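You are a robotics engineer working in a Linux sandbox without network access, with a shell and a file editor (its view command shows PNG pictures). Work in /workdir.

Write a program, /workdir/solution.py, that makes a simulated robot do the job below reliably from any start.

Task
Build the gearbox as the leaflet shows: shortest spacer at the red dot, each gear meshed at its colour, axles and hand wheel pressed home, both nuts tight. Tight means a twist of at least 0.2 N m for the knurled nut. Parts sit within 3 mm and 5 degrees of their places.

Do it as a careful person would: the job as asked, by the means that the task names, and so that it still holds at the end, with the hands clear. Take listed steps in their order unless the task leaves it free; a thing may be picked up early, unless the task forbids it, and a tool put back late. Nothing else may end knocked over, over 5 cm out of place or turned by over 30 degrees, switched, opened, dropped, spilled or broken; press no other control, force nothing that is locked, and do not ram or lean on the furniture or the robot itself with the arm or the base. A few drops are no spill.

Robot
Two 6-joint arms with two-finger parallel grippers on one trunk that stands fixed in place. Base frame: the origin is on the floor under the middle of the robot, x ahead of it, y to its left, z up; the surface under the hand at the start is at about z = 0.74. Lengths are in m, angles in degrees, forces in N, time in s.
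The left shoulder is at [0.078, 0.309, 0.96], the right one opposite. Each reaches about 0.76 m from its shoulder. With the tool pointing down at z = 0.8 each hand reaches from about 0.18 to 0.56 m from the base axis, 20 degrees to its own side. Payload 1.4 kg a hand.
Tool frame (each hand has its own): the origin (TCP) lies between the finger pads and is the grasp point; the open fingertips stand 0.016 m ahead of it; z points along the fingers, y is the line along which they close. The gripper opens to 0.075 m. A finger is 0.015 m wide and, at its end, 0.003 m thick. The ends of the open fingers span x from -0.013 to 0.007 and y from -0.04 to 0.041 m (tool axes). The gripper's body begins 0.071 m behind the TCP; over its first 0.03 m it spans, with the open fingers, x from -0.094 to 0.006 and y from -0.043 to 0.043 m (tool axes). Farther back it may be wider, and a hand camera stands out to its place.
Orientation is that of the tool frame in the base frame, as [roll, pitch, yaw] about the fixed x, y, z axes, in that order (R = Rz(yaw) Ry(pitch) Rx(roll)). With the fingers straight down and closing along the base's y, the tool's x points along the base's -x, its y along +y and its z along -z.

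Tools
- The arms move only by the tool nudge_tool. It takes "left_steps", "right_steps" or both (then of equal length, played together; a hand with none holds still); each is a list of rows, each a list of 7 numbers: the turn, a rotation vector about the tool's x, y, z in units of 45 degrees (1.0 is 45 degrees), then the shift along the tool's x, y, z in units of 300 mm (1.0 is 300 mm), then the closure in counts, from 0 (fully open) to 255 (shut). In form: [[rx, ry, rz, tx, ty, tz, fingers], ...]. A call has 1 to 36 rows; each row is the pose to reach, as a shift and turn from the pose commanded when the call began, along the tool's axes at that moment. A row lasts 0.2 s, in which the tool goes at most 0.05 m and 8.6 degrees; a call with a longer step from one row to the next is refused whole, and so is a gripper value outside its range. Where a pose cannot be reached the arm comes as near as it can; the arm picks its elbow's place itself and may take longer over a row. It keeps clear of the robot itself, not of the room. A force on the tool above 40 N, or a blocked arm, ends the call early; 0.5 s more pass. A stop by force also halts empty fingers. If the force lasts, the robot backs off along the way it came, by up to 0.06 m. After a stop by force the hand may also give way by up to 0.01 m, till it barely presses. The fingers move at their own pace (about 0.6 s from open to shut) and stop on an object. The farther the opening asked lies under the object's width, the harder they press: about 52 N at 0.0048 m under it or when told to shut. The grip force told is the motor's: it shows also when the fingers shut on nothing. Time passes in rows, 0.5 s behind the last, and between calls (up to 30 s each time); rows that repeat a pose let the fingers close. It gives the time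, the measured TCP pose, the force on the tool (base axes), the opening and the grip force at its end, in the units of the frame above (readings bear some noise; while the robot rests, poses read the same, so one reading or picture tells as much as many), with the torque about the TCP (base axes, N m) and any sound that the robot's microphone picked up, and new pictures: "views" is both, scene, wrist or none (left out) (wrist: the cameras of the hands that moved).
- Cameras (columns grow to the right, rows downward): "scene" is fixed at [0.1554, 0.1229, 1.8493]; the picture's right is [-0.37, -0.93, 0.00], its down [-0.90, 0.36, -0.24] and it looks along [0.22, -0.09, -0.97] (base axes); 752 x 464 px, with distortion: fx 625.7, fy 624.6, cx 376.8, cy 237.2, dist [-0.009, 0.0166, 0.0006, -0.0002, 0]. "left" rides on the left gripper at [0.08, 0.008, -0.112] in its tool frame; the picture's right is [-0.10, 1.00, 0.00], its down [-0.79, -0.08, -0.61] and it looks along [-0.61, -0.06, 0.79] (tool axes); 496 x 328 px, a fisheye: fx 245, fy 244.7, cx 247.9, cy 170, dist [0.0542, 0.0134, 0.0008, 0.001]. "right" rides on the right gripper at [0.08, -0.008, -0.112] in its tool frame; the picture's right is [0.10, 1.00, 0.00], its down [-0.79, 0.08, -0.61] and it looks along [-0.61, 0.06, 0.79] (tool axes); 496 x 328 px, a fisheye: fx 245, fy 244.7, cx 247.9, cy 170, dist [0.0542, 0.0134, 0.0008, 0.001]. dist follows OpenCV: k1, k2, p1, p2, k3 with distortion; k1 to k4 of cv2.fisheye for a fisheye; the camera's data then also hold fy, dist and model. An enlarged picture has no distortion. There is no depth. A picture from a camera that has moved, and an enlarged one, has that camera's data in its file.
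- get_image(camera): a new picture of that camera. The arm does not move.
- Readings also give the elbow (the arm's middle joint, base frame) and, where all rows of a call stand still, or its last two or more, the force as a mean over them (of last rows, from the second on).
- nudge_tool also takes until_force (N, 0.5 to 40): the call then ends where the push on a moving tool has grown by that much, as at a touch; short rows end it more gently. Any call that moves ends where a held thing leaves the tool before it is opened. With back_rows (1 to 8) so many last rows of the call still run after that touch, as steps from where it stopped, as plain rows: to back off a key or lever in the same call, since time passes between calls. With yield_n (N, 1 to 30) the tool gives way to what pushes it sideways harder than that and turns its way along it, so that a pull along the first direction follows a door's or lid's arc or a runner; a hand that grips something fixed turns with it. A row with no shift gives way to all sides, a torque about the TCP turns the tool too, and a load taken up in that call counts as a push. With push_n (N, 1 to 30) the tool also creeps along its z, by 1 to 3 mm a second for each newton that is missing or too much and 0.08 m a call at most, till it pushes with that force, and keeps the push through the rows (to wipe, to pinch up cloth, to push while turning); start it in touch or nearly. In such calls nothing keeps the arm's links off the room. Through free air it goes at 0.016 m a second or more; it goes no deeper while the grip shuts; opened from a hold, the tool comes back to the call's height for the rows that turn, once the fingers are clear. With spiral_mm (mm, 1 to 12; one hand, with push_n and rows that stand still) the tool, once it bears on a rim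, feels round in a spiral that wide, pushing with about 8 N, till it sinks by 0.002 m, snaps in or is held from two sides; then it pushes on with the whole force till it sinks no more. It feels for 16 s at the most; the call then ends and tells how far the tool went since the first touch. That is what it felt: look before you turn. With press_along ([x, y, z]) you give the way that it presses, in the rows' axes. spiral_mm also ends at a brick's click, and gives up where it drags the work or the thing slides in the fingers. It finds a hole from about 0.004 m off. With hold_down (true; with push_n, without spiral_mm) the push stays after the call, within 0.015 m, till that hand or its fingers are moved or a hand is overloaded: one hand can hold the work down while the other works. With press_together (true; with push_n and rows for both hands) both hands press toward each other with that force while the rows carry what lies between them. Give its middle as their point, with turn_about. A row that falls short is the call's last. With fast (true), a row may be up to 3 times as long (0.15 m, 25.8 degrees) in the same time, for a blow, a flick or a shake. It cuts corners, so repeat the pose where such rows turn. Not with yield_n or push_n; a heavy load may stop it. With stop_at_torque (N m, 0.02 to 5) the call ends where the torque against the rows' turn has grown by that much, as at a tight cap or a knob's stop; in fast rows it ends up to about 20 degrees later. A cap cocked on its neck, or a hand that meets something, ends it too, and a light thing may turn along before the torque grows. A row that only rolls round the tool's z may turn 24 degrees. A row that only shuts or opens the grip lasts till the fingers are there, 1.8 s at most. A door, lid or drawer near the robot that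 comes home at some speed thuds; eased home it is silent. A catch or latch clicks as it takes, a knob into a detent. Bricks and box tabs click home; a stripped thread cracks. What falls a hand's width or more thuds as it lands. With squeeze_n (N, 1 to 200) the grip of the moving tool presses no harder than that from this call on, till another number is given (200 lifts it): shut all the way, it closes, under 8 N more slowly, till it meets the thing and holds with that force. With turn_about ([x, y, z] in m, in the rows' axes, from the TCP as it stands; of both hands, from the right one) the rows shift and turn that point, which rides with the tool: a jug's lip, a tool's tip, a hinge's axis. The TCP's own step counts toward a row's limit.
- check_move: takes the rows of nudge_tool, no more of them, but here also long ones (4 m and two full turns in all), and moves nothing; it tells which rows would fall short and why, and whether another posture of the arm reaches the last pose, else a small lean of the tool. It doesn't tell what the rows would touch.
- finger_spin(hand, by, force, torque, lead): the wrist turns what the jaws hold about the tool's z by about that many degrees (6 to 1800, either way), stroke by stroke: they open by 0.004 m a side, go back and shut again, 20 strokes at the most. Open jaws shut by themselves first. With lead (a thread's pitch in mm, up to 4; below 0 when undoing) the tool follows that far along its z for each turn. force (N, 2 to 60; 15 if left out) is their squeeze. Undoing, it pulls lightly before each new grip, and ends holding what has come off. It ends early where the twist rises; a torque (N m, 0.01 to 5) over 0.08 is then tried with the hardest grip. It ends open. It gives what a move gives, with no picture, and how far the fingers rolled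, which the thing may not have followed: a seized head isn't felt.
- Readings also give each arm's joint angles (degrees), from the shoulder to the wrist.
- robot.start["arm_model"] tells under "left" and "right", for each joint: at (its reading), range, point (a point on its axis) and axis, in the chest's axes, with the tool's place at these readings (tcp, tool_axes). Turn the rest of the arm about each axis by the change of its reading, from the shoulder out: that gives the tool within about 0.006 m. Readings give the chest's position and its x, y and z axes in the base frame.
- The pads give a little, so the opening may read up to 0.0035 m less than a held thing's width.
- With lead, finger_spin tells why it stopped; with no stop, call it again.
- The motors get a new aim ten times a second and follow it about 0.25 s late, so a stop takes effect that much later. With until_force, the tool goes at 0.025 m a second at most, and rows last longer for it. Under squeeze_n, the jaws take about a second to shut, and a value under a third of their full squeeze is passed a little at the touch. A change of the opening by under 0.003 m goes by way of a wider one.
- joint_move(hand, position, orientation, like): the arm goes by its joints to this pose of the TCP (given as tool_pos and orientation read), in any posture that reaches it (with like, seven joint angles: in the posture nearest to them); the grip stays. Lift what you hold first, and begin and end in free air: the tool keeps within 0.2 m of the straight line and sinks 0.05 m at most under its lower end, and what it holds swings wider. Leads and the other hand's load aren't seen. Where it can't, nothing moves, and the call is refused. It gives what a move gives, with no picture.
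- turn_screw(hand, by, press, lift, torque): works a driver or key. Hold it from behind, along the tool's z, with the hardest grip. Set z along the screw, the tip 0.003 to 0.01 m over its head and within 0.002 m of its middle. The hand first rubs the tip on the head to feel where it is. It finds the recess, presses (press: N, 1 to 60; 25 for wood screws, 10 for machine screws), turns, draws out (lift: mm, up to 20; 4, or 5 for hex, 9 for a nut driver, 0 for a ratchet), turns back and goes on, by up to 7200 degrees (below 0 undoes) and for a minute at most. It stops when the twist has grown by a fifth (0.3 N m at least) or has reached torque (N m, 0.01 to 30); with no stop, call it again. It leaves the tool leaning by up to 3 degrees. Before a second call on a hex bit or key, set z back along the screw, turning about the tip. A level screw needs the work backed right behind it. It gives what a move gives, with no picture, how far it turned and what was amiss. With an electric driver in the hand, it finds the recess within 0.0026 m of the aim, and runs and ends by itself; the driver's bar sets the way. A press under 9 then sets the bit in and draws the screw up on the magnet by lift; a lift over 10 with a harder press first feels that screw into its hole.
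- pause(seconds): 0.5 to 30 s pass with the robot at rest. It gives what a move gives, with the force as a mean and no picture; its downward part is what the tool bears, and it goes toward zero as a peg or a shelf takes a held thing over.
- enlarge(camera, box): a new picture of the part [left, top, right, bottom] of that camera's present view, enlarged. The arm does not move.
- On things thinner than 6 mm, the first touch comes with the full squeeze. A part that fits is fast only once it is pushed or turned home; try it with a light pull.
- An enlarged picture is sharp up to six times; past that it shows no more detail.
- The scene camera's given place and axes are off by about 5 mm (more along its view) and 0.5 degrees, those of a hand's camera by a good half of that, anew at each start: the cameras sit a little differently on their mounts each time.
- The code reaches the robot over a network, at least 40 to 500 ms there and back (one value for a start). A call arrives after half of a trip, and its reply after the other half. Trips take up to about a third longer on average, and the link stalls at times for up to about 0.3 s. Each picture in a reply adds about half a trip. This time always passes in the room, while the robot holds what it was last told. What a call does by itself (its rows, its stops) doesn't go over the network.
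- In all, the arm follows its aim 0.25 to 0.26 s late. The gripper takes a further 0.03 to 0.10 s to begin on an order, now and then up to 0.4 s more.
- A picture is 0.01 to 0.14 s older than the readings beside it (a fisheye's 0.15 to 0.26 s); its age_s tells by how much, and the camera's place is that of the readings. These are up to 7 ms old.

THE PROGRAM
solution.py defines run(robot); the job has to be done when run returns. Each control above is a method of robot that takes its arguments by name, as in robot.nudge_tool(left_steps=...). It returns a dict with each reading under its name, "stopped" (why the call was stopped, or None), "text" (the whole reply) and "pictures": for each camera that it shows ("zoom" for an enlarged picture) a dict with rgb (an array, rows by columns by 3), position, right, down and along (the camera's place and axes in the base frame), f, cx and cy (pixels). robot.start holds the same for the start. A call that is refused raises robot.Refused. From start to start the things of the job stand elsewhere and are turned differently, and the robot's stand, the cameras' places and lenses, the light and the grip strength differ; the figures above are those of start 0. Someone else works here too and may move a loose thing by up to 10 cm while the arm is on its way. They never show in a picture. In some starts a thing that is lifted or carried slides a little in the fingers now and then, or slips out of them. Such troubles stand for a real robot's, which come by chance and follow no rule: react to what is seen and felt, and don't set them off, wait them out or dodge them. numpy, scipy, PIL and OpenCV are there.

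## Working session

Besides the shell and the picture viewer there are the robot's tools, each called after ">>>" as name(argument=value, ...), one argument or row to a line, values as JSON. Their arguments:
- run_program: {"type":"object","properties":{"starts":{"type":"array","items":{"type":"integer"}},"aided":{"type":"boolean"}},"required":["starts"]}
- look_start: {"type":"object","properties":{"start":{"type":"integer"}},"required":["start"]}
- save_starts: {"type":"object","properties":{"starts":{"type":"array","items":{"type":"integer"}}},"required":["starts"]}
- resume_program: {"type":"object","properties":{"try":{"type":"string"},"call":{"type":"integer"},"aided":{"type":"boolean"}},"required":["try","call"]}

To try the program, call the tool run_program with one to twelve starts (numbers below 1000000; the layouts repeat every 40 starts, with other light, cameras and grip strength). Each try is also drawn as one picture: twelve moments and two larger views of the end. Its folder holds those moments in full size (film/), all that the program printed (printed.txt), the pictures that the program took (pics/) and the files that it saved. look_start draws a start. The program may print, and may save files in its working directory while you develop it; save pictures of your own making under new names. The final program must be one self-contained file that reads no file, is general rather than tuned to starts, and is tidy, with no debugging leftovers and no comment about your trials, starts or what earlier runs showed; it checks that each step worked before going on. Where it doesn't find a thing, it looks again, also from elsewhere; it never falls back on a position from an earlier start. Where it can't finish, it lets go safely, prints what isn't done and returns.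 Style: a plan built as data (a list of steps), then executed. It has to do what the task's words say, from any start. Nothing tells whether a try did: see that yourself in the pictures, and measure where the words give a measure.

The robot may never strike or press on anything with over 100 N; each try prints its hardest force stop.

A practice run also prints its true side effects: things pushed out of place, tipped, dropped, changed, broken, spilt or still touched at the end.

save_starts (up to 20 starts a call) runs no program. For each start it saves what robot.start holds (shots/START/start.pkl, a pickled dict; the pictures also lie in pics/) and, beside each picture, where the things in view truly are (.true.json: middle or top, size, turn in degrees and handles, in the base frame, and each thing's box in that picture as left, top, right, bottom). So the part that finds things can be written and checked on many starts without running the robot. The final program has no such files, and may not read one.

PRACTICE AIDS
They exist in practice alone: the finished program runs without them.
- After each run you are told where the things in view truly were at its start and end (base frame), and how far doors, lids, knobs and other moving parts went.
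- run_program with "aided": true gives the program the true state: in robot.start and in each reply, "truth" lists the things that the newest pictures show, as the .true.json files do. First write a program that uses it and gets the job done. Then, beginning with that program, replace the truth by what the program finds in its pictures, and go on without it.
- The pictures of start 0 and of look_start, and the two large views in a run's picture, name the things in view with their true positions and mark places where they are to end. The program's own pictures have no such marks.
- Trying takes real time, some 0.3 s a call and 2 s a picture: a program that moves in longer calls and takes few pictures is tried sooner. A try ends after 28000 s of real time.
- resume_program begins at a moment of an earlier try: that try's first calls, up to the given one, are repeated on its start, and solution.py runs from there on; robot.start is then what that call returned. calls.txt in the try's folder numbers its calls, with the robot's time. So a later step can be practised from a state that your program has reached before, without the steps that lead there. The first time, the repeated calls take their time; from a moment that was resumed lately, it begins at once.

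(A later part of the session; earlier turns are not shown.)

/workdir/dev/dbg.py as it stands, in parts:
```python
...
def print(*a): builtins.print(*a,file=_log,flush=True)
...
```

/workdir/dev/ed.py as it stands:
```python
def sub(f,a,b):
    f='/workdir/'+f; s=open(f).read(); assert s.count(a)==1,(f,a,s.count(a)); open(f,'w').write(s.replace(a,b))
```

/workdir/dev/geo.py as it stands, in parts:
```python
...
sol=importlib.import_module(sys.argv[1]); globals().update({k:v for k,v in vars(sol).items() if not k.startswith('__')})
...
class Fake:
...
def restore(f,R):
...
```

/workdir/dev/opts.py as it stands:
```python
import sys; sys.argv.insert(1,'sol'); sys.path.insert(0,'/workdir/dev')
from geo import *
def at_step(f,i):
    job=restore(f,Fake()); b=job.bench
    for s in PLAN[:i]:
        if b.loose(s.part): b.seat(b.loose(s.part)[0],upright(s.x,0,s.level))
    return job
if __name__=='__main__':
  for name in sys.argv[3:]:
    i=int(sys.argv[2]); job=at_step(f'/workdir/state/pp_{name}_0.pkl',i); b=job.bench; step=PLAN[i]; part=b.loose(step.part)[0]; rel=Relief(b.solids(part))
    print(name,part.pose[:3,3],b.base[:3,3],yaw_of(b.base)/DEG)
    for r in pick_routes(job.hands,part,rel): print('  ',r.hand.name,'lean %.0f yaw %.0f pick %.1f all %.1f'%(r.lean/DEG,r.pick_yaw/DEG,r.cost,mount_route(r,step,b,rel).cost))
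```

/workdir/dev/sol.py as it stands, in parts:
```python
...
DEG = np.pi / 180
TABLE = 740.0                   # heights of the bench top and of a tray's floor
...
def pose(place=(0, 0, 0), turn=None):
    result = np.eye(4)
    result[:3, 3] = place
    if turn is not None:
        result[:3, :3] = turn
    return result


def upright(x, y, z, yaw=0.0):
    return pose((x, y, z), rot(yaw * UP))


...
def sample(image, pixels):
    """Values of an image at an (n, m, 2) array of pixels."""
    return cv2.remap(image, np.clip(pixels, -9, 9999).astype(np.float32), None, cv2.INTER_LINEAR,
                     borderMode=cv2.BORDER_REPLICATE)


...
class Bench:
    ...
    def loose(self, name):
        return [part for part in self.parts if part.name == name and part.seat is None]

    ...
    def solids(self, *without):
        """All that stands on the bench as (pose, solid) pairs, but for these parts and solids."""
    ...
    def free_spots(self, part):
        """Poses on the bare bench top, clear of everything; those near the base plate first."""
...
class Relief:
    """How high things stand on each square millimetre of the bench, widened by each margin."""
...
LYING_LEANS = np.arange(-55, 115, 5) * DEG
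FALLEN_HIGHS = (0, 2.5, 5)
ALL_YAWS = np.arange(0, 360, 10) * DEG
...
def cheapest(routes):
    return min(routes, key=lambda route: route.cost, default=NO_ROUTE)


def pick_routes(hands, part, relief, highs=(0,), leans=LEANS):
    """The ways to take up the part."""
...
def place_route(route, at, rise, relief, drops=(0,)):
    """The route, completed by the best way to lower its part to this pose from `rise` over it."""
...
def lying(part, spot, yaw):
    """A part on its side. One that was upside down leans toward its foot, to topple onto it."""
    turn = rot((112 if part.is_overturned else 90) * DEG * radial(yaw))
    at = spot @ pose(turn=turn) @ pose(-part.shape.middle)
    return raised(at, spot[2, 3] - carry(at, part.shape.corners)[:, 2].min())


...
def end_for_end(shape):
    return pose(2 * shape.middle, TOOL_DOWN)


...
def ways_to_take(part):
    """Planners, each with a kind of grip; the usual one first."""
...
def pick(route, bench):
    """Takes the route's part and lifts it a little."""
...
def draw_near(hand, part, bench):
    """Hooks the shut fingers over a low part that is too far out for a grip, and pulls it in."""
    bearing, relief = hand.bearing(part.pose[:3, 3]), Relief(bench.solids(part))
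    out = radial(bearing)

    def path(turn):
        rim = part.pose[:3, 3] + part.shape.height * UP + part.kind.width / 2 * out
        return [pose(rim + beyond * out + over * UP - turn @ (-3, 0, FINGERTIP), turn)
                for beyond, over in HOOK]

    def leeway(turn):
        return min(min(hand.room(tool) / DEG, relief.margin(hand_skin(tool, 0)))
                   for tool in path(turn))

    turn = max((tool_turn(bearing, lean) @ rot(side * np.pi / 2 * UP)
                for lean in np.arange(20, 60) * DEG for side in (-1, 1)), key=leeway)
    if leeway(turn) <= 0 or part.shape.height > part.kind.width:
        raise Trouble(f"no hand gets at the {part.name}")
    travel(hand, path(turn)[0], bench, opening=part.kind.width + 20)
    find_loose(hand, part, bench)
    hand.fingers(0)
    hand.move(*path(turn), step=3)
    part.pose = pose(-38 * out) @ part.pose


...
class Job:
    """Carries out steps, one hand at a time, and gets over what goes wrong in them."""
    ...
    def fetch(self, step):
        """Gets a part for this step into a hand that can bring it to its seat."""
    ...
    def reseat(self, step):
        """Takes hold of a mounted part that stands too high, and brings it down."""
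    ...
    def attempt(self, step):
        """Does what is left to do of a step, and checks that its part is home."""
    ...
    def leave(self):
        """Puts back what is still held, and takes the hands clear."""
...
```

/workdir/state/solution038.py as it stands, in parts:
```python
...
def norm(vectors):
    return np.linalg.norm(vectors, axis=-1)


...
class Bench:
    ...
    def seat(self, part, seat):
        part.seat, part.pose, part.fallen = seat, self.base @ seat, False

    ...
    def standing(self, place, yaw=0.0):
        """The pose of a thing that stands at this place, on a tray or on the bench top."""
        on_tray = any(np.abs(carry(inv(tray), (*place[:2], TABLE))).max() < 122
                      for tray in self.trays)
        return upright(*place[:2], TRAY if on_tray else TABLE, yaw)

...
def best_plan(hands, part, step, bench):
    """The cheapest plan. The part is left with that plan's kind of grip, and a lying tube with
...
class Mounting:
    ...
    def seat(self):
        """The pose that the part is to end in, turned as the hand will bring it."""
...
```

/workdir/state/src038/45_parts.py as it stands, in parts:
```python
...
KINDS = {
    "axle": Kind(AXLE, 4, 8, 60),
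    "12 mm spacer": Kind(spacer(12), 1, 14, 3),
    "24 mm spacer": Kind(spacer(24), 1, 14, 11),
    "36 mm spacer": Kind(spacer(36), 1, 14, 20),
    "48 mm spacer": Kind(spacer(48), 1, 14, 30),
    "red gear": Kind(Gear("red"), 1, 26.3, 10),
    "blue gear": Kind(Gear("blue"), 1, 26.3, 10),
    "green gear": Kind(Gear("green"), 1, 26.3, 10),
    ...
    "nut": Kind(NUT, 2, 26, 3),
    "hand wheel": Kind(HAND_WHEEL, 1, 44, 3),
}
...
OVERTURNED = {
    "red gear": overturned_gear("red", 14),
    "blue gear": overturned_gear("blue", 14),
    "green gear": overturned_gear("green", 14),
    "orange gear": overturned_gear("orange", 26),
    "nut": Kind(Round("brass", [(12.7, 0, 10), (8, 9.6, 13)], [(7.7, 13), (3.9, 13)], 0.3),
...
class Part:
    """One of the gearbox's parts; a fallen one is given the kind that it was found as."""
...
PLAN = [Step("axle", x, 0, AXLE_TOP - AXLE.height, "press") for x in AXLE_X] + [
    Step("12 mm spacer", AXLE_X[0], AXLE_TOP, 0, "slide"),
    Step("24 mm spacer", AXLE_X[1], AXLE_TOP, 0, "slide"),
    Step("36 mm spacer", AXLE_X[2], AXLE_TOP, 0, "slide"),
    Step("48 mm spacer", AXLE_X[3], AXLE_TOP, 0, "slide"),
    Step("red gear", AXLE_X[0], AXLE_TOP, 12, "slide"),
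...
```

```bash
cd /workdir && grep -n -B1 "def base_pose" src/*.py; cat > dev/t_rare.py <<'E'
import sys; sys.path.insert(0,'/workdir/dev')
from opts import *
import geo
def pk(r,b): print('   pick',r.part.name,r.hand.name,'cost %.1f lean %.0f high %d'%(r.cost,r.lean/DEG,r.high)); pick(r,b)
sol.pick=pk
def seek_at(job,name,place):
    p=job.part; at=p.pose@end_for_end(p.shape) if p.is_overturned else p.pose
    job.bench.parts.append(Part(name,at,KINDS[name]))
Job.seek_at=seek_at
def case(title,i,change,act=None):
    job=at_step('/workdir/runs/046_start314/ck0.pkl',i); job.hands[0].robot.room=1; geo.cur=PLAN[i]; b=job.bench; t=time.time(); print(title)
    try:
        change(job,b); (act or (lambda job: job.attempt(PLAN[i])))(job); job.leave()
    except Trouble as e: print('   TROUBLE',e)
    except Exception: traceback.print_exc()
    print('   %.0fs'%(time.time()-t),flush=True)
def fall(name,how):
    def f(job,b):
        b.parts=[p for p in b.parts if p not in b.loose(name)]; p=Part(name,upright(400,100,TABLE),KINDS[name]); spot=b.free_spots(p)[0]
        at={'lie':lambda:lying(p,spot,1.0),'flat':lambda:spot,'over':lambda:spot}[how]()
        b.parts.append(Part(name,at,(OVERTURNED if how=='over' else KINDS)[name]))
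    return f
def far(job,b): p=b.loose('hand wheel')[0]; p.pose=p.rest=upright(790,-330,TABLE)
def again(i,fn):
    def f(job): job.attempt(PLAN[i]); fn(job)
    return f
A=[('lying spacer',6,fall('36 mm spacer','lie')),('lying axle',3,fall('axle','lie')),('flat bridge',14,fall('bridge','flat')),('far wheel',17,far),
('reseat',9,lambda j,b:0,again(9,lambda job:job.reseat(PLAN[9]))),('put back',12,lambda j,b:0,lambda job:job.fetch(PLAN[12])),('lying pillar',13,fall('pillar','lie')),('overturned gear',9,fall('blue gear','over'))]
for a in A[int(sys.argv[2])::2]: case(*a)
E
export OMP_NUM_THREADS=1; (timeout 200 python3 dev/t_rare.py 0 > /tmp/r0 2>&1 & timeout 200 python3 dev/t_rare.py 1 > /tmp/r1 2>&1; wait); cat /tmp/r0 /tmp/r1; sed -n 1,72p src/45_parts.py
```

```text
src/50_calib.py-18-    @staticmethod
src/50_calib.py:19:    def base_pose(state):
lying spacer
   pick 36 mm spacer left cost 3.8 lean -50 high 2
   11s
flat bridge
   pick bridge right cost 1.9 lean 0 high 7
   4s
reseat
   pick blue gear right cost 0.9 lean 0 high 0
   3s
lying pillar
   pick pillar right cost 1.5 lean -50 high 0
   9s
lying axle
   pick axle right cost 3.9 lean -55 high 5
   6s
far wheel
   TROUBLE no hand gets at the hand wheel
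   1s
put back
   pick pillar left cost 1.0 lean 0 high 0
   8s
Traceback (most recent call last):
  File "/workdir/dev/t_rare.py", line 13, in case
    change(job,b); (act or (lambda job: job.attempt(PLAN[i])))(job); job.leave()
                   ~~~~~~~~~~~~~~~~~~~~~~~~~~~~~~~~~~~~~~~~~~~^^^^^
  File "/workdir/dev/t_rare.py", line 13, in <lambda>
    change(job,b); (act or (lambda job: job.attempt(PLAN[i])))(job); job.leave()
                                        ~~~~~~~~~~~^^^^^^^^^
  File "/workdir/dev/sol.py", line 2625, in attempt
    self.mount(step)
    ~~~~~~~~~~^^^^^^
  File "/workdir/dev/sol.py", line 2576, in mount
    self.fetch(step)
    ~~~~~~~~~~^^^^^^
  File "/workdir/dev/sol.py", line 2561, in fetch
    draw_near(self.hand, parts[0], bench)
    ~~~~~~~~~^^^^^^^^^^^^^^^^^^^^^^^^^^^^
  File "/workdir/dev/sol.py", line 2186, in draw_near
    hand.fingers(0)
    ~~~~~~~~~~~~^^^
  File "/workdir/dev/sol.py", line 435, in fingers
    self.send([self.aim], opening, **options)
    ~~~~~~~~~^^^^^^^^^^^^^^^^^^^^^^^^^^^^^^^^
  File "/workdir/dev/sol.py", line 409, in send
    reply = self.note(self.call("nudge_tool", **self.rows(chunk, self.opening), **options))
                      ~~~~~~~~~^^^^^^^^^^^^^^^^^^^^^^^^^^^^^^^^^^^^^^^^^^^^^^^^^^^^^^^^^^^
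  File "/workdir/dev/sol.py", line 337, in call
    return getattr(self.robot, control)(**arguments)
           ~~~~~~~~~~~~~~~~~~~~~~~~~~~~^^^^^^^^^^^^^
  File "/workdir/dev/geo.py", line 17, in call
    w=75*(1-r[6]/255); w=w if w>1 else job.route.part.kind.width-1.5; stop=None
                                       ^^^^^^^^^^^^^^
AttributeError: 'NoneType' object has no attribute 'part'
overturned gear
   25s
# ---------------------------------------------------------------- the parts and the plan

# A kind of part: how many there are, its width in the fingers, and how far above its foot the
# fingertips end when they hold it. For an unusual grip, another frame stands for the part's own.
Kind = namedtuple("Kind", "shape count width tips frame", defaults=[np.eye(4)])


def overturned_gear(paint, hub):
    teeth = [PINION_TEETH._replace(foot=0, top=hub), WHEEL_TEETH._replace(foot=hub, top=hub + 8)]
    return Kind(Gear(paint, teeth), 1, 58.5, hub - 3)


KINDS = {
    "axle": Kind(AXLE, 4, 8, 60),
    "12 mm spacer": Kind(spacer(12), 1, 14, 3),
    "24 mm spacer": Kind(spacer(24), 1, 14, 11),
    "36 mm spacer": Kind(spacer(36), 1, 14, 20),
    "48 mm spacer": Kind(spacer(48), 1, 14, 30),
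    "red gear": Kind(Gear("red"), 1, 26.3, 10),
    "blue gear": Kind(Gear("blue"), 1, 26.3, 10),
    "green gear": Kind(Gear("green"), 1, 26.3, 10),
    "orange gear": Kind(Gear("orange", [WHEEL_TEETH], HUB), 1, 18, 16),
    "pillar": Kind(PILLAR, 2, 20, 38),
    "bridge": Kind(BRIDGE, 1, 34, -7),
    "nut": Kind(NUT, 2, 26, 3),
    "hand wheel": Kind(HAND_WHEEL, 1, 44, 3),
}
# How those parts look and are held when upside down whose two ends are not alike.
OVERTURNED = {
    "red gear": overturned_gear("red", 14),
    "blue gear": overturned_gear("blue", 14),
    "green gear": overturned_gear("green", 14),
    "orange gear": overturned_gear("orange", 26),
    "nut": Kind(Round("brass", [(12.7, 0, 10), (8, 9.6, 13)], [(7.7, 13), (3.9, 13)], 0.3),
                1, 26, 1),
    "hand wheel": Kind(Round("purple", HAND_WHEEL.drums, [(9.3, HAND_WHEEL.height)]), 1, 44, 3),
}


class Part:
    """One of the gearbox's parts; a fallen one is given the kind that it was found as."""

    def __init__(self, name, at, fallen_as=None):
        self.name, self.kind, self.fallen = name, fallen_as or KINDS[name], bool(fallen_as)
        self.shape = self.kind.shape
        self.is_overturned = self.shape is not KINDS[name].shape
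        self.pose = at                  # where it was last seen
        self.rest = at                  # where it last stood loose
        self.seat = None                # once it is mounted, its pose on the base plate


# A step: the part, its place along the plate, the heights of its foot over the plate where it
# first meets what it goes onto and where it ends, and how it is brought home.
Step = namedtuple("Step", "part x entry level action")
PLAN = [Step("axle", x, 0, AXLE_TOP - AXLE.height, "press") for x in AXLE_X] + [
    Step("12 mm spacer", AXLE_X[0], AXLE_TOP, 0, "slide"),
    Step("24 mm spacer", AXLE_X[1], AXLE_TOP, 0, "slide"),
    Step("36 mm spacer", AXLE_X[2], AXLE_TOP, 0, "slide"),
    Step("48 mm spacer", AXLE_X[3], AXLE_TOP, 0, "slide"),
    Step("red gear", AXLE_X[0], AXLE_TOP, 12, "slide"),
    Step("blue gear", AXLE_X[1], AXLE_TOP, 24, "mesh"),
    Step("green gear", AXLE_X[2], AXLE_TOP, 36, "mesh"),
    Step("orange gear", AXLE_X[3], AXLE_TOP, 48, "mesh"),
    Step("pillar", STUD_X[0], STUD_TOP, 0, "slide"),
    Step("pillar", STUD_X[1], STUD_TOP, 0, "slide"),
    Step("bridge", 0, STUD_TOP, 62, "slide"),
    Step("nut", STUD_X[0], STUD_TOP, 68, "screw"),
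    Step("nut", STUD_X[1], STUD_TOP, 68, "screw"),
    Step("hand wheel", AXLE_X[3], HUB_TOP, 72, "press"),
]
```

View /workdir/runs/046_start317/film.png

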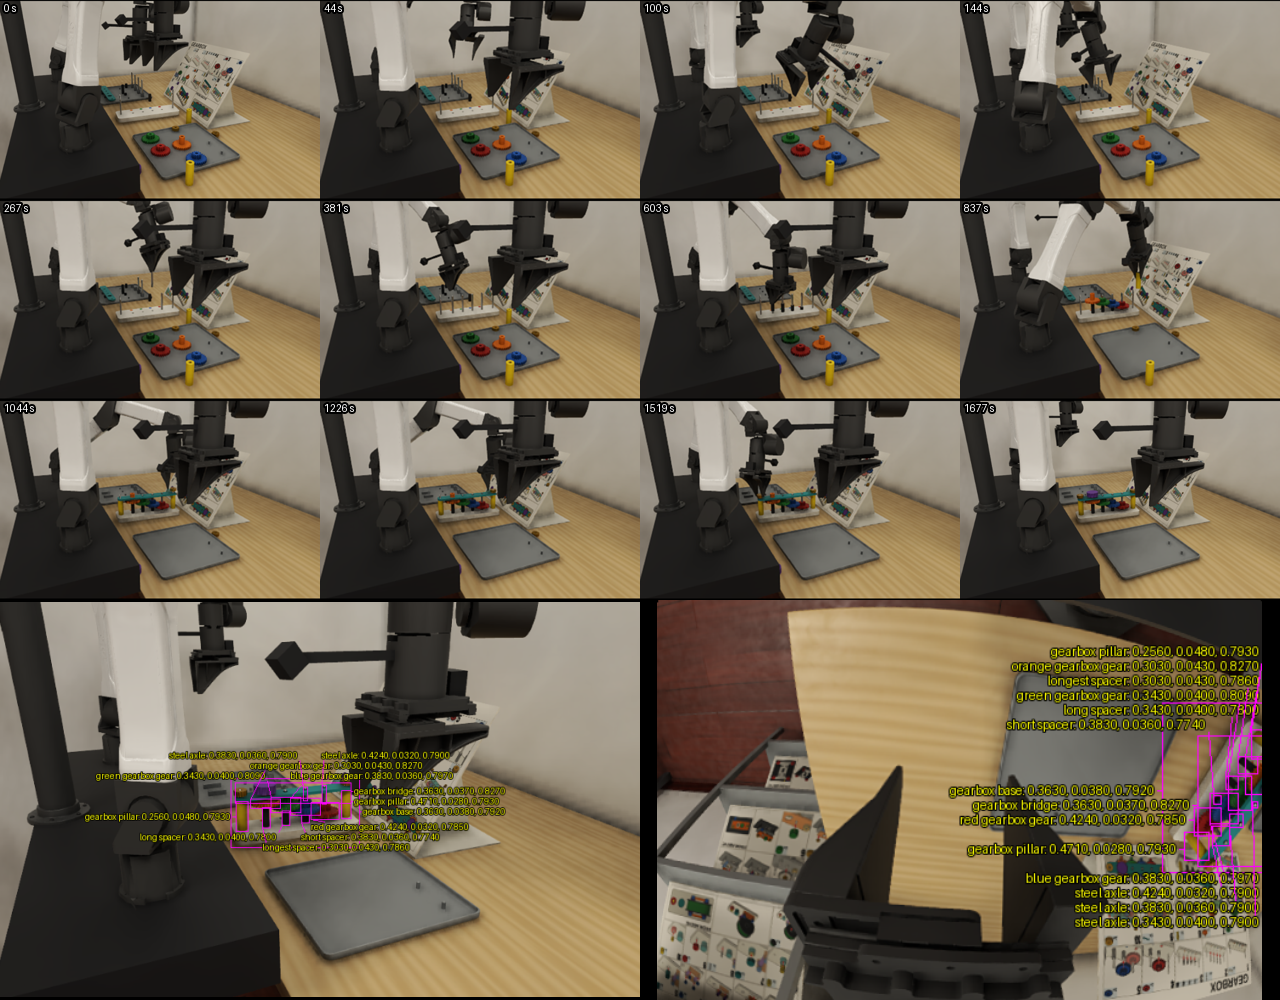

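```bash
cd /workdir && cp state/solution038.py dev/sol038.py && cat > dev/t_over.py <<'E'
import sys; sys.path.insert(0,'/workdir/dev')
from geo import *
f='/workdir/runs/046_start322/ck0.pkl'
for name,i,xy in (('blue gear',9,(300,-60)),('blue gear',9,(420,-320)),('nut',15,(420,-320)),('hand wheel',17,(420,-300))):
    job=restore(f,Fake()); b=job.bench; t=time.time()
    for s in PLAN[:i]: b.seat(b.loose(s.part)[0],upright(s.x,0,s.level))
    b.parts=[p for p in b.parts if p not in b.loose(name) and (p.seat is not None or norm(p.pose[:2,3]-xy)>80)]
    p=Part(name,b.standing(xy),OVERTURNED[name]); b.parts.append(p)
    pl=best_plan(job.hands,p,PLAN[i],b); print(sys.argv[1],name,xy,'%.1f'%pl.cost,'%.0fs'%(time.time()-t),flush=True)
E
export OMP_NUM_THREADS=1; (timeout 150 python3 dev/t_over.py sol > /tmp/r0 2>&1 & timeout 150 python3 dev/t_over.py sol038 > /tmp/r1 2>&1; wait); cat /tmp/r0 /tmp/r1
```

```text
sol blue gear (300, -60) inf 23s
sol blue gear (420, -320) inf 23s
sol nut (420, -320) inf 23s
sol hand wheel (420, -300) inf 23s
sol038 blue gear (300, -60) inf 23s
sol038 blue gear (420, -320) inf 23s
sol038 nut (420, -320) inf 23s
sol038 hand wheel (420, -300) inf 23s
```

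```bash
cd /workdir && cat dev/t_plan.py | head -30; cat > /tmp/t.py <<'E'
import sys; sys.path.insert(0,'/workdir/dev')
from geo import *
f='/workdir/runs/046_start322/ck0.pkl'
for name,i,xy in (('blue gear',9,(420,-320)),('nut',15,(420,-320))):
    job=restore(f,Fake()); b=job.bench; t=time.time()
    for s in PLAN[:i]: b.seat(b.loose(s.part)[0],upright(s.x,0,s.level))
    b.parts=[p for p in b.parts if p not in b.loose(name) and (p.seat is not None or norm(p.pose[:2,3]-xy)>80)]
    part=Part(name,b.standing(xy),OVERTURNED[name]); b.parts.append(part); hands=job.hands
    relief=Relief(b.solids(part)); spots=b.free_spots(part); print(name,len(spots),[s[:2,3] for s in spots[:48:4]])
    for planner,part.kind in list(ways_to_take(part)):
        picks=list(pick_routes(hands, part, relief, FALLEN_HIGHS, LYING_LEANS))
        picks=[min(picks, key=lambda route: route.cost + way * route.lean) for way in (-12, 0, 12) if picks]
        print(' tips',part.kind.tips,[(r.hand.name,round(r.lean/DEG),r.high,round(r.cost,1)) for r in picks]); nf=ns=0
        for spot,yaw in itertools.product(spots[:48:4], ALL_YAWS[::3]):
            at=lying(part,spot,yaw); first=cheapest(place_route(route, at, 30, relief, (0, 6)) for route in picks)
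            if first.cost<np.inf:
                nf+=1; laid=Part(part.name, at @ end_for_end(part.shape)); ns+=cheapest(pick_routes(hands,laid,relief,[5],np.array([-45])*DEG)).cost<np.inf
        print('  firsts',nf,'seconds',ns)
E
export OMP_NUM_THREADS=1; timeout 200 python3 /tmp/t.py sol
```

```text
import sys,time; sys.path.insert(0,'/workdir/dev')
from sol import *
import sol, st as S
for n in map(int,sys.argv[1:]):
    hands,cal,pics,truth=S.load_state(n,vars(sol)); t=time.time()
    b=Bench(cal.base); b.take_stock(pics,()); b2=Bench(cal.base); b2.take_stock(pics[9:16]+pics[25:],())
    out=[f'{n}: {len(b.parts)} {len(b2.parts)}',str([(p.name,round(d)) for p in b.parts for d in [min([norm(p.pose[:3,3]-q.pose[:3,3]) for q in b2.parts if q.name==p.name]+[999])] if d>4]),str([round(yaw_of(p.pose)/DEG) for p in b.parts+b2.parts if p.name=='bridge'])]
    for step in PLAN:
      for k in range(2):
        ps=[p for p in b.parts if p.name==step.part and p.seat is None]
        c,r,spot=min((plan_route(hands,p,step,b) for p in ps),key=lambda r:r[0])
        nm=step.part[:2]
        if c==np.inf: p=ps[0]; out.append(f'{nm}:NONE{p.pose[:2,3].round()}')
        else:
            p=r.part
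            if c>4.5 or k: out.append(f'{nm}:{r.hand.name[0]}{r.lean/DEG:.0f}/{c:.0f}'+(f'd{r.drop}' if r.drop else '')+(f'h{r.high}' if r.high else '')+str(p.pose[:2,3].round()))
        if spot is None: break
        p.pose=p.rest=spot
      b.seat(p,upright(step.x,0,step.level))
    print(' '.join(out),'%.0fs'%(time.time()-t))
blue gear 323 [array([330., -50.]), array([300.,  10.]), array([510., 130.]), array([570., 130.]), array([ 630., -230.]), array([ 660., -230.]), array([ 660., -260.]), array([ 690., -230.]), array([ 480., -440.]), array([ 630., -350.]), array([ 720., -230.]), array([ 750., -170.])]
 tips 11 [('right', 55, 0, np.float64(2.2)), ('right', 0, 0, np.float64(0.0)), ('right', -45, 2.5, np.float64(2.3))]
  firsts 0 seconds 0
 tips -5 []
  firsts 0 seconds 0
 tips -1 []
  firsts 0 seconds 0
nut 412 [array([330., -50.]), array([300., -20.]), array([300.,  70.]), array([480., 100.]), array([570., -50.]), array([540.,  70.]), array([570.,  40.]), array([570.,  70.]), array([570., 100.]), array([570., 130.]), array([ 630., -170.]), array([ 600., -260.])]
 tips 1 [('right', 55, 5, np.float64(3.0)), ('right', 0, 0, np.float64(0.0)), ('right', -40, 5, np.float64(2.5))]
  firsts 0 seconds 0
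 tips -5 []
  firsts 0 seconds 0
 tips -1 []
  firsts 0 seconds 0
```

```bash
cd /workdir && cat > /tmp/t.py <<'E'
import sys; sys.path.insert(0,'/workdir/dev')
from geo import *
f='/workdir/runs/046_start322/ck0.pkl'
for name,i,xy in (('blue gear',9,(420,-320)),('nut',15,(420,-320)),('hand wheel',17,(420,-320)),('orange gear',11,(420,-320)))[int(sys.argv[2])::2]:
    job=restore(f,Fake()); b=job.bench; t=time.time()
    for s in PLAN[:i]: b.seat(b.loose(s.part)[0],upright(s.x,0,s.level))
    b.parts=[p for p in b.parts if p not in b.loose(name) and (p.seat is not None or norm(p.pose[:2,3]-xy)>80)]
    part=Part(name,b.standing(xy),OVERTURNED[name]); b.parts.append(part); hands=job.hands
    relief=Relief(b.solids(part)); spots=b.free_spots(part); print(name)
    picks=list(pick_routes(hands, part, relief, FALLEN_HIGHS, LYING_LEANS))
    picks=[min(picks, key=lambda route: route.cost + way * route.lean) for way in (-12, 12) if picks]
    for route in picks:
      for drop in (6,14,22,30):
        nf=ns=0
        for spot,yaw in itertools.product(spots[:48:4], ALL_YAWS[::3]):
            at=lying(part,spot,yaw); first=place_route(route, at, 30, relief, (drop,))
            if first.cost<np.inf:
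                nf+=1; laid=Part(part.name, at @ end_for_end(part.shape)); ns+=cheapest(pick_routes(hands,laid,relief,[5],np.array([-45])*DEG)).cost<np.inf
        print('  lean',round(route.lean/DEG),'drop',drop,'firsts',nf,'seconds',ns,flush=True)
E
export OMP_NUM_THREADS=1; (timeout 150 python3 /tmp/t.py sol 0 > /tmp/r0 2>&1 & timeout 150 python3 /tmp/t.py sol 1 > /tmp/r1 2>&1; wait); cat /tmp/r0 /tmp/r1; grep -n "def spun" -A8 src/10_base.py; grep -l "over" runs/*/log.txt | xargs grep -h "EXAMINE.*'over'" | cut -c1-170 | head
```

```text
blue gear
  lean 55 drop 6 firsts 0 seconds 0
  lean 55 drop 14 firsts 0 seconds 0
  lean 55 drop 22 firsts 2 seconds 0
  lean 55 drop 30 firsts 8 seconds 2
  lean -45 drop 6 firsts 0 seconds 0
  lean -45 drop 14 firsts 0 seconds 0
  lean -45 drop 22 firsts 26 seconds 4
  lean -45 drop 30 firsts 53 seconds 10
hand wheel
  lean 55 drop 6 firsts 0 seconds 0
  lean 55 drop 14 firsts 0 seconds 0
  lean 55 drop 22 firsts 0 seconds 0
  lean 55 drop 30 firsts 2 seconds 2
  lean -40 drop 6 firsts 0 seconds 0
  lean -40 drop 14 firsts 0 seconds 0
  lean -40 drop 22 firsts 0 seconds 0
  lean -40 drop 30 firsts 0 seconds 0
nut
  lean 55 drop 6 firsts 0 seconds 0
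  lean 55 drop 14 firsts 0 seconds 0
  lean 55 drop 22 firsts 0 seconds 0
  lean 55 drop 30 firsts 0 seconds 0
  lean -40 drop 6 firsts 0 seconds 0
  lean -40 drop 14 firsts 0 seconds 0
  lean -40 drop 22 firsts 0 seconds 0
  lean -40 drop 30 firsts 0 seconds 0
orange gear
  lean 60 drop 6 firsts 0 seconds 0
  lean 60 drop 14 firsts 5 seconds 4
  lean 60 drop 22 firsts 10 seconds 7
  lean 60 drop 30 firsts 16 seconds 12
  lean -55 drop 6 firsts 46 seconds 12
  lean -55 drop 14 firsts 58 seconds 16
  lean -55 drop 22 firsts 61 seconds 16
  lean -55 drop 30 firsts 65 seconds 19
107:def spun(matrix, yaw):
108-    return matrix @ upright(0, 0, 0, yaw - yaw_of(matrix))
109-
110-
111-def tilt_of(matrix):
112-    return np.arccos(np.clip(matrix[2, 2], -1, 1))
113-
114-
115-def wrap(angle, period=2 * np.pi):
 c206 EXAMINE orange gear [347.4 -46.8 772.0] ('[336.8 -31.2 760.8]', 'tilt 52', 'over') T[353, -28, 724, 791, 128, 39.0]
 c227 EXAMINE orange gear [570.0 -20.0 769.6] ('[573.6 6.2 760.1]', 'tilt 50', 'over') T[589, 9, 717, 798, 129, 26.0]
 c246 EXAMINE orange gear [570.0 -20.0 769.6] ('[566.4 5.8 760.4]', 'tilt 51', 'over') T[582, 9, 716, 799, 129, 2.0]
 c290 EXAMINE orange gear [544.1 -5.5 772.0] ('[559.8 8.5 760.6]', 'tilt 50', 'over') T[575, 14, 717, 798, 129, 16.0]
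 c315 EXAMINE orange gear [360.0 -20.0 769.6] ('[361.7 -47.6 761.2]', 'tilt 52', 'over') T[379, -45, 714, 801, 128, -152.0]
 c340 EXAMINE orange gear [360.0 -20.0 769.6] ('[355.1 -46.8 761.3]', 'tilt 51', 'over') T[372, -44, 717, 798, 129, -155.0]
 c363 EXAMINE orange gear [360.0 -20.0 769.6] ('[355.2 -43.6 761.2]', 'tilt 51', 'over') T[372, -41, 719, 796, 129, -156.0]
 c386 EXAMINE orange gear [360.0 -20.0 769.6] ('[357.4 -42.9 761.2]', 'tilt 51', 'over') T[375, -40, 717, 798, 129, -170.0]
 c409 EXAMINE orange gear [360.0 -20.0 769.6] ('[353.0 -42.2 761.1]', 'tilt 51', 'over') T[370, -40, 719, 796, 129, -165.0]
 c434 EXAMINE orange gear [360.0 -20.0 769.6] ('[364.3 -35.8 761.3]', 'tilt 51', 'over') T[381, -33, 716, 799, 129, -171.0]
```

```bash
cd /workdir && python3 - <<'E'
import sys; sys.path.insert(0,'dev')
from ed import sub
sub('src/80_mount.py','if leeway(turn) <= 0 or part.shape.height > part.kind.width:','if leeway(turn) <= 0 or part.shape.height > part.kind.width or part.is_overturned:')
E
python3 dev/build.py; python3 dev/static.py; python3 dev/build.py final; awk 'length>100' solution.py; cmp solution.py dev/sol.py; grep -n "open(\|truth\|import \|print(" solution.py; mkdir -p state/src047 && cp src/*.py state/src047/ && cp solution.py state/solution047.py; cat src/10_base.py src/60_bench.py; python3 -c "
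import random; L=random.sample(range(40),12); print([40*random.randrange(10,2000)+l for l in L],L)"
```

```text
1000 self.base_pose(self.state) too many positional arguments
715 np.linalg.solve(information + prior, rows.T @ (weights * misses) - prior @ state) too many positional arguments
1042 np.linalg.solve(information, pull) too many positional arguments
1016 self.base_pose(state) too many positional arguments
unknown attrs {'simplices', 'Refused', 'equations'}
7:import functools
8:import itertools
9:import re
10:from collections import namedtuple
12:import cv2
13:import numpy as np
14:from scipy.optimize import linear_sum_assignment
15:from scipy.spatial import ConvexHull
16:from scipy.spatial.transform import Rotation
2673:                print(f"Looking again, since {trouble}.")
2682:            print(f"The hands are not clear, since {trouble}.")
2693:        print(f"Stopped, since {trouble}. Not done:", ", ".join(step.part for step in left))
2695:        print("The gearbox is built.")
"""Builds the gearbox with two arms, guided by the hand cameras.

The arms are first calibrated against the base plate, then the bench is surveyed, and the steps
of PLAN are carried out one by one, each checked in pictures before the next begins.
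Lengths are in mm, angles in radians, and poses are 4 x 4 matrices in the robot's base frame.
"""
import functools
import itertools
import re
from collections import namedtuple

import cv2
import numpy as np
from scipy.optimize import linear_sum_assignment
from scipy.spatial import ConvexHull
from scipy.spatial.transform import Rotation

DEG = np.pi / 180
TABLE = 740.0                   # heights of the bench top and of a tray's floor
TRAY = 744.0
TRAY_HALF = 123.0               # from a tray's middle to its rim
PLATE = 22.0                    # thickness of the base plate
AXLE_X = (-60.45, -20.15, 20.15, 60.45)     # along the plate, from the red dot to the orange one
STUD_X = (-108.0, 108.0)
STUD_TOP = 82.0                 # heights over the plate
AXLE_TOP = 72.0
HUB_TOP = 82.0
THREAD = 6.4                    # how far a nut has to be screwed down, at one mm a turn
UP = np.array([0.0, 0.0, 1.0])


class Trouble(Exception):
    """A step did not work out as it should."""


class Impasse(Exception):
    """The job cannot go on without force."""


# ---------------------------------------------------------------- geometry

def rot(vector):
    return cv2.Rodrigues(np.asarray(vector, float))[0]


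def rotvec(matrix):
    return Rotation.from_matrix(matrix[:3, :3]).as_rotvec()


def pose(place=(0, 0, 0), turn=None):
    result = np.eye(4)
    result[:3, 3] = place
    if turn is not None:
        result[:3, :3] = turn
    return result


def upright(x, y, z, yaw=0.0):
    return pose((x, y, z), rot(yaw * UP))


def twist(six):
    """The pose made of a shift (first three numbers) and a rotation vector (last three)."""
    return pose(six[:3], rot(six[3:]))


def untwist(matrix):
    return np.r_[matrix[:3, 3], rotvec(matrix)]


def stepped(start, end, step):
    """Poses on the straight way from one to the other, at most `step` mm and 7 degrees apart."""
    way = untwist(inv(start) @ end)
    count = 1 + int(max(norm(way[:3]) / step, norm(way[3:]) / min(7 * DEG, step * DEG)))
    return [start @ twist(way * (i + 1) / count) for i in range(count)]


def inv(matrix):
    return pose(-matrix[:3, :3].T @ matrix[:3, 3], matrix[:3, :3].T)


def carry(matrix, points):
    return np.asarray(points, float) @ matrix[:3, :3].T + matrix[:3, 3]


def carry_spread(matrix, covariance):
    """The covariance of a small shift and turn, told in the frame that this pose is given in."""
    turn, lever = np.kron(np.eye(2), matrix[:3, :3]), np.eye(6)
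    lever[:3, 3:] = np.cross(np.eye(3), matrix[:3, 3])
    return lever @ turn @ covariance @ (lever @ turn).T


def raised(matrix, height):
    return pose(height * UP) @ matrix


def turned(matrix, vector, about):
    """The pose turned by a rotation vector about a point, both given in the base frame."""
    return pose(about, rot(vector)) @ pose(-np.asarray(about)) @ matrix


def yaw_of(matrix):
    """The turn about its own z that is left of a pose when it is set upright."""
    return np.arctan2(matrix[1, 0] - matrix[0, 1], matrix[0, 0] + matrix[1, 1])


def spun(matrix, yaw):
    return matrix @ upright(0, 0, 0, yaw - yaw_of(matrix))


def tilt_of(matrix):
    return np.arccos(np.clip(matrix[2, 2], -1, 1))


def wrap(angle, period=2 * np.pi):
    return (angle + period / 2) % period - period / 2


def norm(vectors):
    return np.linalg.norm(vectors, axis=-1)


def unit(vectors):
    return vectors / (norm(vectors)[..., None] + 1e-12)


def radial(angles):
    angles = np.asarray(angles, float)
    return np.stack([np.cos(angles), np.sin(angles), np.zeros_like(angles)], -1)


def span(reach, step):
    count = int(round(reach / step))
    return step * np.arange(-count, count + 1)


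def grid(*axes):
    return np.stack(np.meshgrid(*axes, indexing="ij"), -1).reshape(-1, len(axes)).astype(float)


def square(reach, step):
    return grid(span(reach, step), span(reach, step), (0,))


class Solid:
    """A convex body, for telling what hides or touches what."""

    def __init__(self, corners):
        self.corners = np.asarray(corners, float)
        planes = np.unique(ConvexHull(self.corners).equations.round(6), axis=0)
        self.normals, self.offsets = planes[:, :3], planes[:, 3]

    def skin(self, step):
        """Points all over its surface."""
        points = []
        for face in self.corners[ConvexHull(self.corners).simplices]:
            shares = np.linspace(0, 1, 2 + int(2 * norm(np.ptp(face, axis=0)) / step))
            shares = grid(shares, shares)
            points.append(face[0] + shares[shares.sum(1) < 1.001] @ (face[1:] - face[0]))
        points = np.vstack(points)
        _, some = np.unique(np.round(points / step), axis=0, return_index=True)
        return np.vstack([self.corners, points[some]])

    def holds(self, points):
        return (points @ self.normals.T + self.offsets < 0).all(1)

    def blocks(self, eye, points, beyond=-0.8):
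        """Whether the line of sight to each point, lengthened by `beyond`, meets the body."""
        rays = points - eye
        length = norm(rays)
        rate = (rays / length[:, None]) @ self.normals.T
        cross = -(self.normals @ eye + self.offsets) / np.where(rate == 0, 1e-12, rate)
        enter = np.where(rate < 0, cross, 0).max(1)
        leave = np.where(rate < 0, np.inf, cross).min(1)
        return enter < np.minimum(leave, length + beyond)


def block(xs, ys, zs):
    return Solid(grid(xs, ys, zs))


def walls(x, y, thickness, zs):
    return [block(xs, ys, zs) for side in (-1, 1)
            for xs, ys in (((side * x, side * (x - thickness)), (-y, y)),
                           ((-x, x), (side * y, side * (y - thickness))))]


def drum(radius, low, high, x=0.0):
    ring = radius * radial(np.arange(16) * np.pi / 8)
    return Solid(np.vstack([ring + (x, 0, low), ring + (x, 0, high)]))


# ---------------------------------------------------------------- getting to know the bench

BASE_CORNERS = grid((-128, 128), (-43, 43), (0,))
BASE_FACE = grid(span(128, 16), span(43, 21.5), (0,))
CALIBRATION_VIEWS = 10


def swing(hand, tool, **options):
    """Goes to a pose with all joints turning evenly."""
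    return hand.move(*joint_path(hand, hand.tool, tool), step=40, **options)


def joint_path(hand, start, end):
    first, last = (inverse(hand.reading_for(tool), hand.foot) for tool in (start, end))
    length = norm(end[:3, 3] - start[:3, 3])
    count = 1 + int(max(np.abs(last - first).max() / (5 * DEG), length / 25))
    return [true_tool(forward(first + (last - first) * (i + 1) / count, hand.foot), hand.foot,
                      hand.error) for i in range(count)]


def post(hand, bearing, out, height, yaw=0.0, lean=0.0):
    """A pose told from the arm's foot, with angles in degrees, counted toward its own side."""
    bearing, yaw = hand.side * bearing * DEG, hand.side * yaw * DEG
    place = np.r_[(hand.foot + out * radial(bearing))[:2], height]
    return pose(place, tool_turn(bearing + yaw, lean * DEG))


def home(hand):
    return post(hand, 35, 230, 990, -35)


def base_candidates(picture, near, reach, yaws, heights=(0,)):
    """Poses of the base plate whose outline shows best, the best first."""
    found, shifts = [], grid(span(reach, 8), span(reach, 8), heights)
    for yaw in yaws:
        found.append(best_shift([picture], BASE_RIM, upright(*near, TABLE + PLATE, yaw), shifts, 7))
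    return [at for at, _ in sorted(found, key=lambda f: -f[1])[:4]]


def dot_contrast(picture, base):
    """How much darker the plate is at its dots than across from them; it tells its ends apart."""
    key = picture.key("white")
    plain, dotted = (sample(key, picture.pixels(carry(base, grid(AXLE_X, (y,), (0,))))[None])
                     for y in (31, -31))
    return np.median(plain - dotted)


def fit_base(picture, base, loose, solids=()):
    """Fits the plate in all six ways; it is expected within `loose` mm."""
    reaches = [r for r in (9, 9, 6, 4, 2.5) if r <= loose] + [1.5, 0.8, 0.5]
    return fit([picture], BASE, base, [2 * loose] * 3 + [loose * DEG] * 3, reaches, solids)


def search_base(picture, near, reach):
    """The best fit of the base plate within `reach` of a place, turned in any way, or None."""
    best = None
    for guess in base_candidates(picture, near, reach, np.arange(0, 180, 4) * DEG, (-25, 0, 25)):
        for flip in (0, np.pi):
            found = fit_base(picture, guess @ upright(0, 0, 0, flip), 10)
            if found.support > 0.55 and dot_contrast(picture, found.pose) > 0.7 \
                    and (best is None or found.support > best.support):
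                best = found
    return best


def first_sight(hand, calibration):
    """Finds the base plate while the arm's errors are still unknown."""
    for bearing, out, yaw, lean in ((-35, 270, 0, 18), (-45, 300, -10, 25), (-25, 330, -20, 15),
                                    (-50, 280, 15, 10)):
        swing(hand, post(hand, bearing, out, 1030, yaw, lean), opening=FULL_OPEN)
        found = search_base(hand.look(), (450, 50), 240)
        if found is None:
            continue
        picture = hand.look(carry(found.pose, BASE_CORNERS))
        found = fit_base(picture, found.pose, 6)
        if found.support > 0.6:
            white = sample(picture.rgb, picture.pixels(
                carry(found.pose, grid(span(90, 10), (-15, 15, 25), (0,))))[None])[0]
            hand.white = np.median(white / white.mean(1, keepdims=True), 0)
            calibration.saw_base(picture, found)
            return
    raise Trouble("the base plate is not to be seen")


def calibration_poses(hand, base, count=16):
    """Poses that show the base plate, as unlike in their joint angles as may be."""
    random, tools, angles = np.random.default_rng(0), [], []
    corners = carry(base, BASE_CORNERS)
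    for _ in range(4000):
        x, y, z, yaw, lean, roll = random.uniform((-200, -60, 905, -105, -12, -14),
                                                  (20, 260, 980, 105, 35, 14))
        place = np.array([base[0, 3] + x, base[1, 3] + hand.side * y, z])
        tool = pose(place, tool_turn(hand.bearing(place) + yaw * DEG, lean * DEG)
                    @ rot((roll * DEG, 0, 0)))
        pixels = lens_pixels(hand.lens, carry(inv(tool @ hand.mount), corners))
        in_view = (pixels > (30, 15)).all() and (pixels < (465, 190)).all()
        if in_view and place[0] > 260 and hand.room(tool) > 8 * DEG:
            tools.append(tool)
            angles.append(hand.angles_for(tool) * (1.5, 1, 1, 1.5, 2, 0.8))
    gaps = np.full(len(tools), np.inf)
    taken = [np.argmin(norm(angles - hand.angles_for(hand.tool)))]
    while len(taken) < count:
        gaps = np.minimum(gaps, norm(angles - angles[taken[-1]]))
        taken.append(np.argmax(gaps))
    return [tools[i] for i in taken]


def calibrate(hand, calibration):
    """Learns the arm's errors from views of the base plate and of its own fingertips."""
    first_sight(hand, calibration)
    pictures = []
    for tool in calibration_poses(hand, calibration.base):
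        swing(hand, tool)
        wide, base = hand.look(), calibration.base
        pictures.append(wide)
        guess = base_candidates(wide, base[:2, 3], 40, yaw_of(base) + span(8, 2) * DEG)[0]
        found = fit_base(wide, guess, 10)
        picture = hand.look(carry(found.pose, BASE_CORNERS))
        found = fit_base(picture, found.pose, 4)
        if found.support > 0.6:
            calibration.saw_base(picture, found)
        if calibration.count(hand) == CALIBRATION_VIEWS:
            calibration.weed()
        if calibration.count(hand) == CALIBRATION_VIEWS:
            break
    if calibration.count(hand) < CALIBRATION_VIEWS / 2:
        raise Trouble(f"the {hand.name} arm cannot be calibrated")
    return pictures


def measure_fingers(hand, calibration):
    """Looks at the hand's own fingers, and tells whether they showed well enough to be used."""
    picture = hand.look(carry(hand.tool, grid((0,), (-48, 48), (-40, 20))))
    shape = Shape("black", [block((0, 1), (0, 1), (-201, -200))], finger_edges(picture.width))
    picture.width = 1000
    guess, _ = best_shift([picture], shape, picture.tool, grid(*[span(9, 1.5)] * 3), 1.2)
    found = fit([picture], shape, guess, [3] * 3 + [0.4 * DEG] * 3, (2, 1.2, 0.6, 0.5))
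    if found.support > 0.75:
        calibration.saw_fingers(picture, found)
    return found.support > 0.75


SURVEY = ((-30, 230, 0), (-30, 400, 15), (-5, 410, 20), (25, 400, 15), (35, 250, 0), (0, 240, 0),
          (0, 330, 8))


def survey(hand, aside=0):
    """Pictures of the bench from high up. The camera is turned `aside` by so many degrees."""
    for bearing, out, lean in SURVEY:
        swing(hand, post(hand, bearing - aside / 3, out, 970, aside, lean))
        yield hand.look()
    swing(hand, home(hand))


[13138, 76366, 42244, 17553, 24063, 5933, 41043, 31070, 2248, 41459, 21068, 5981] [18, 6, 4, 33, 23, 13, 3, 30, 8, 19, 28, 21]
```

```bash
cd /workdir && cmp solution.py state/solution047.py && echo same && ls runs | tail -3
```

```text
same
046_start323
046_start325
046_start334
```

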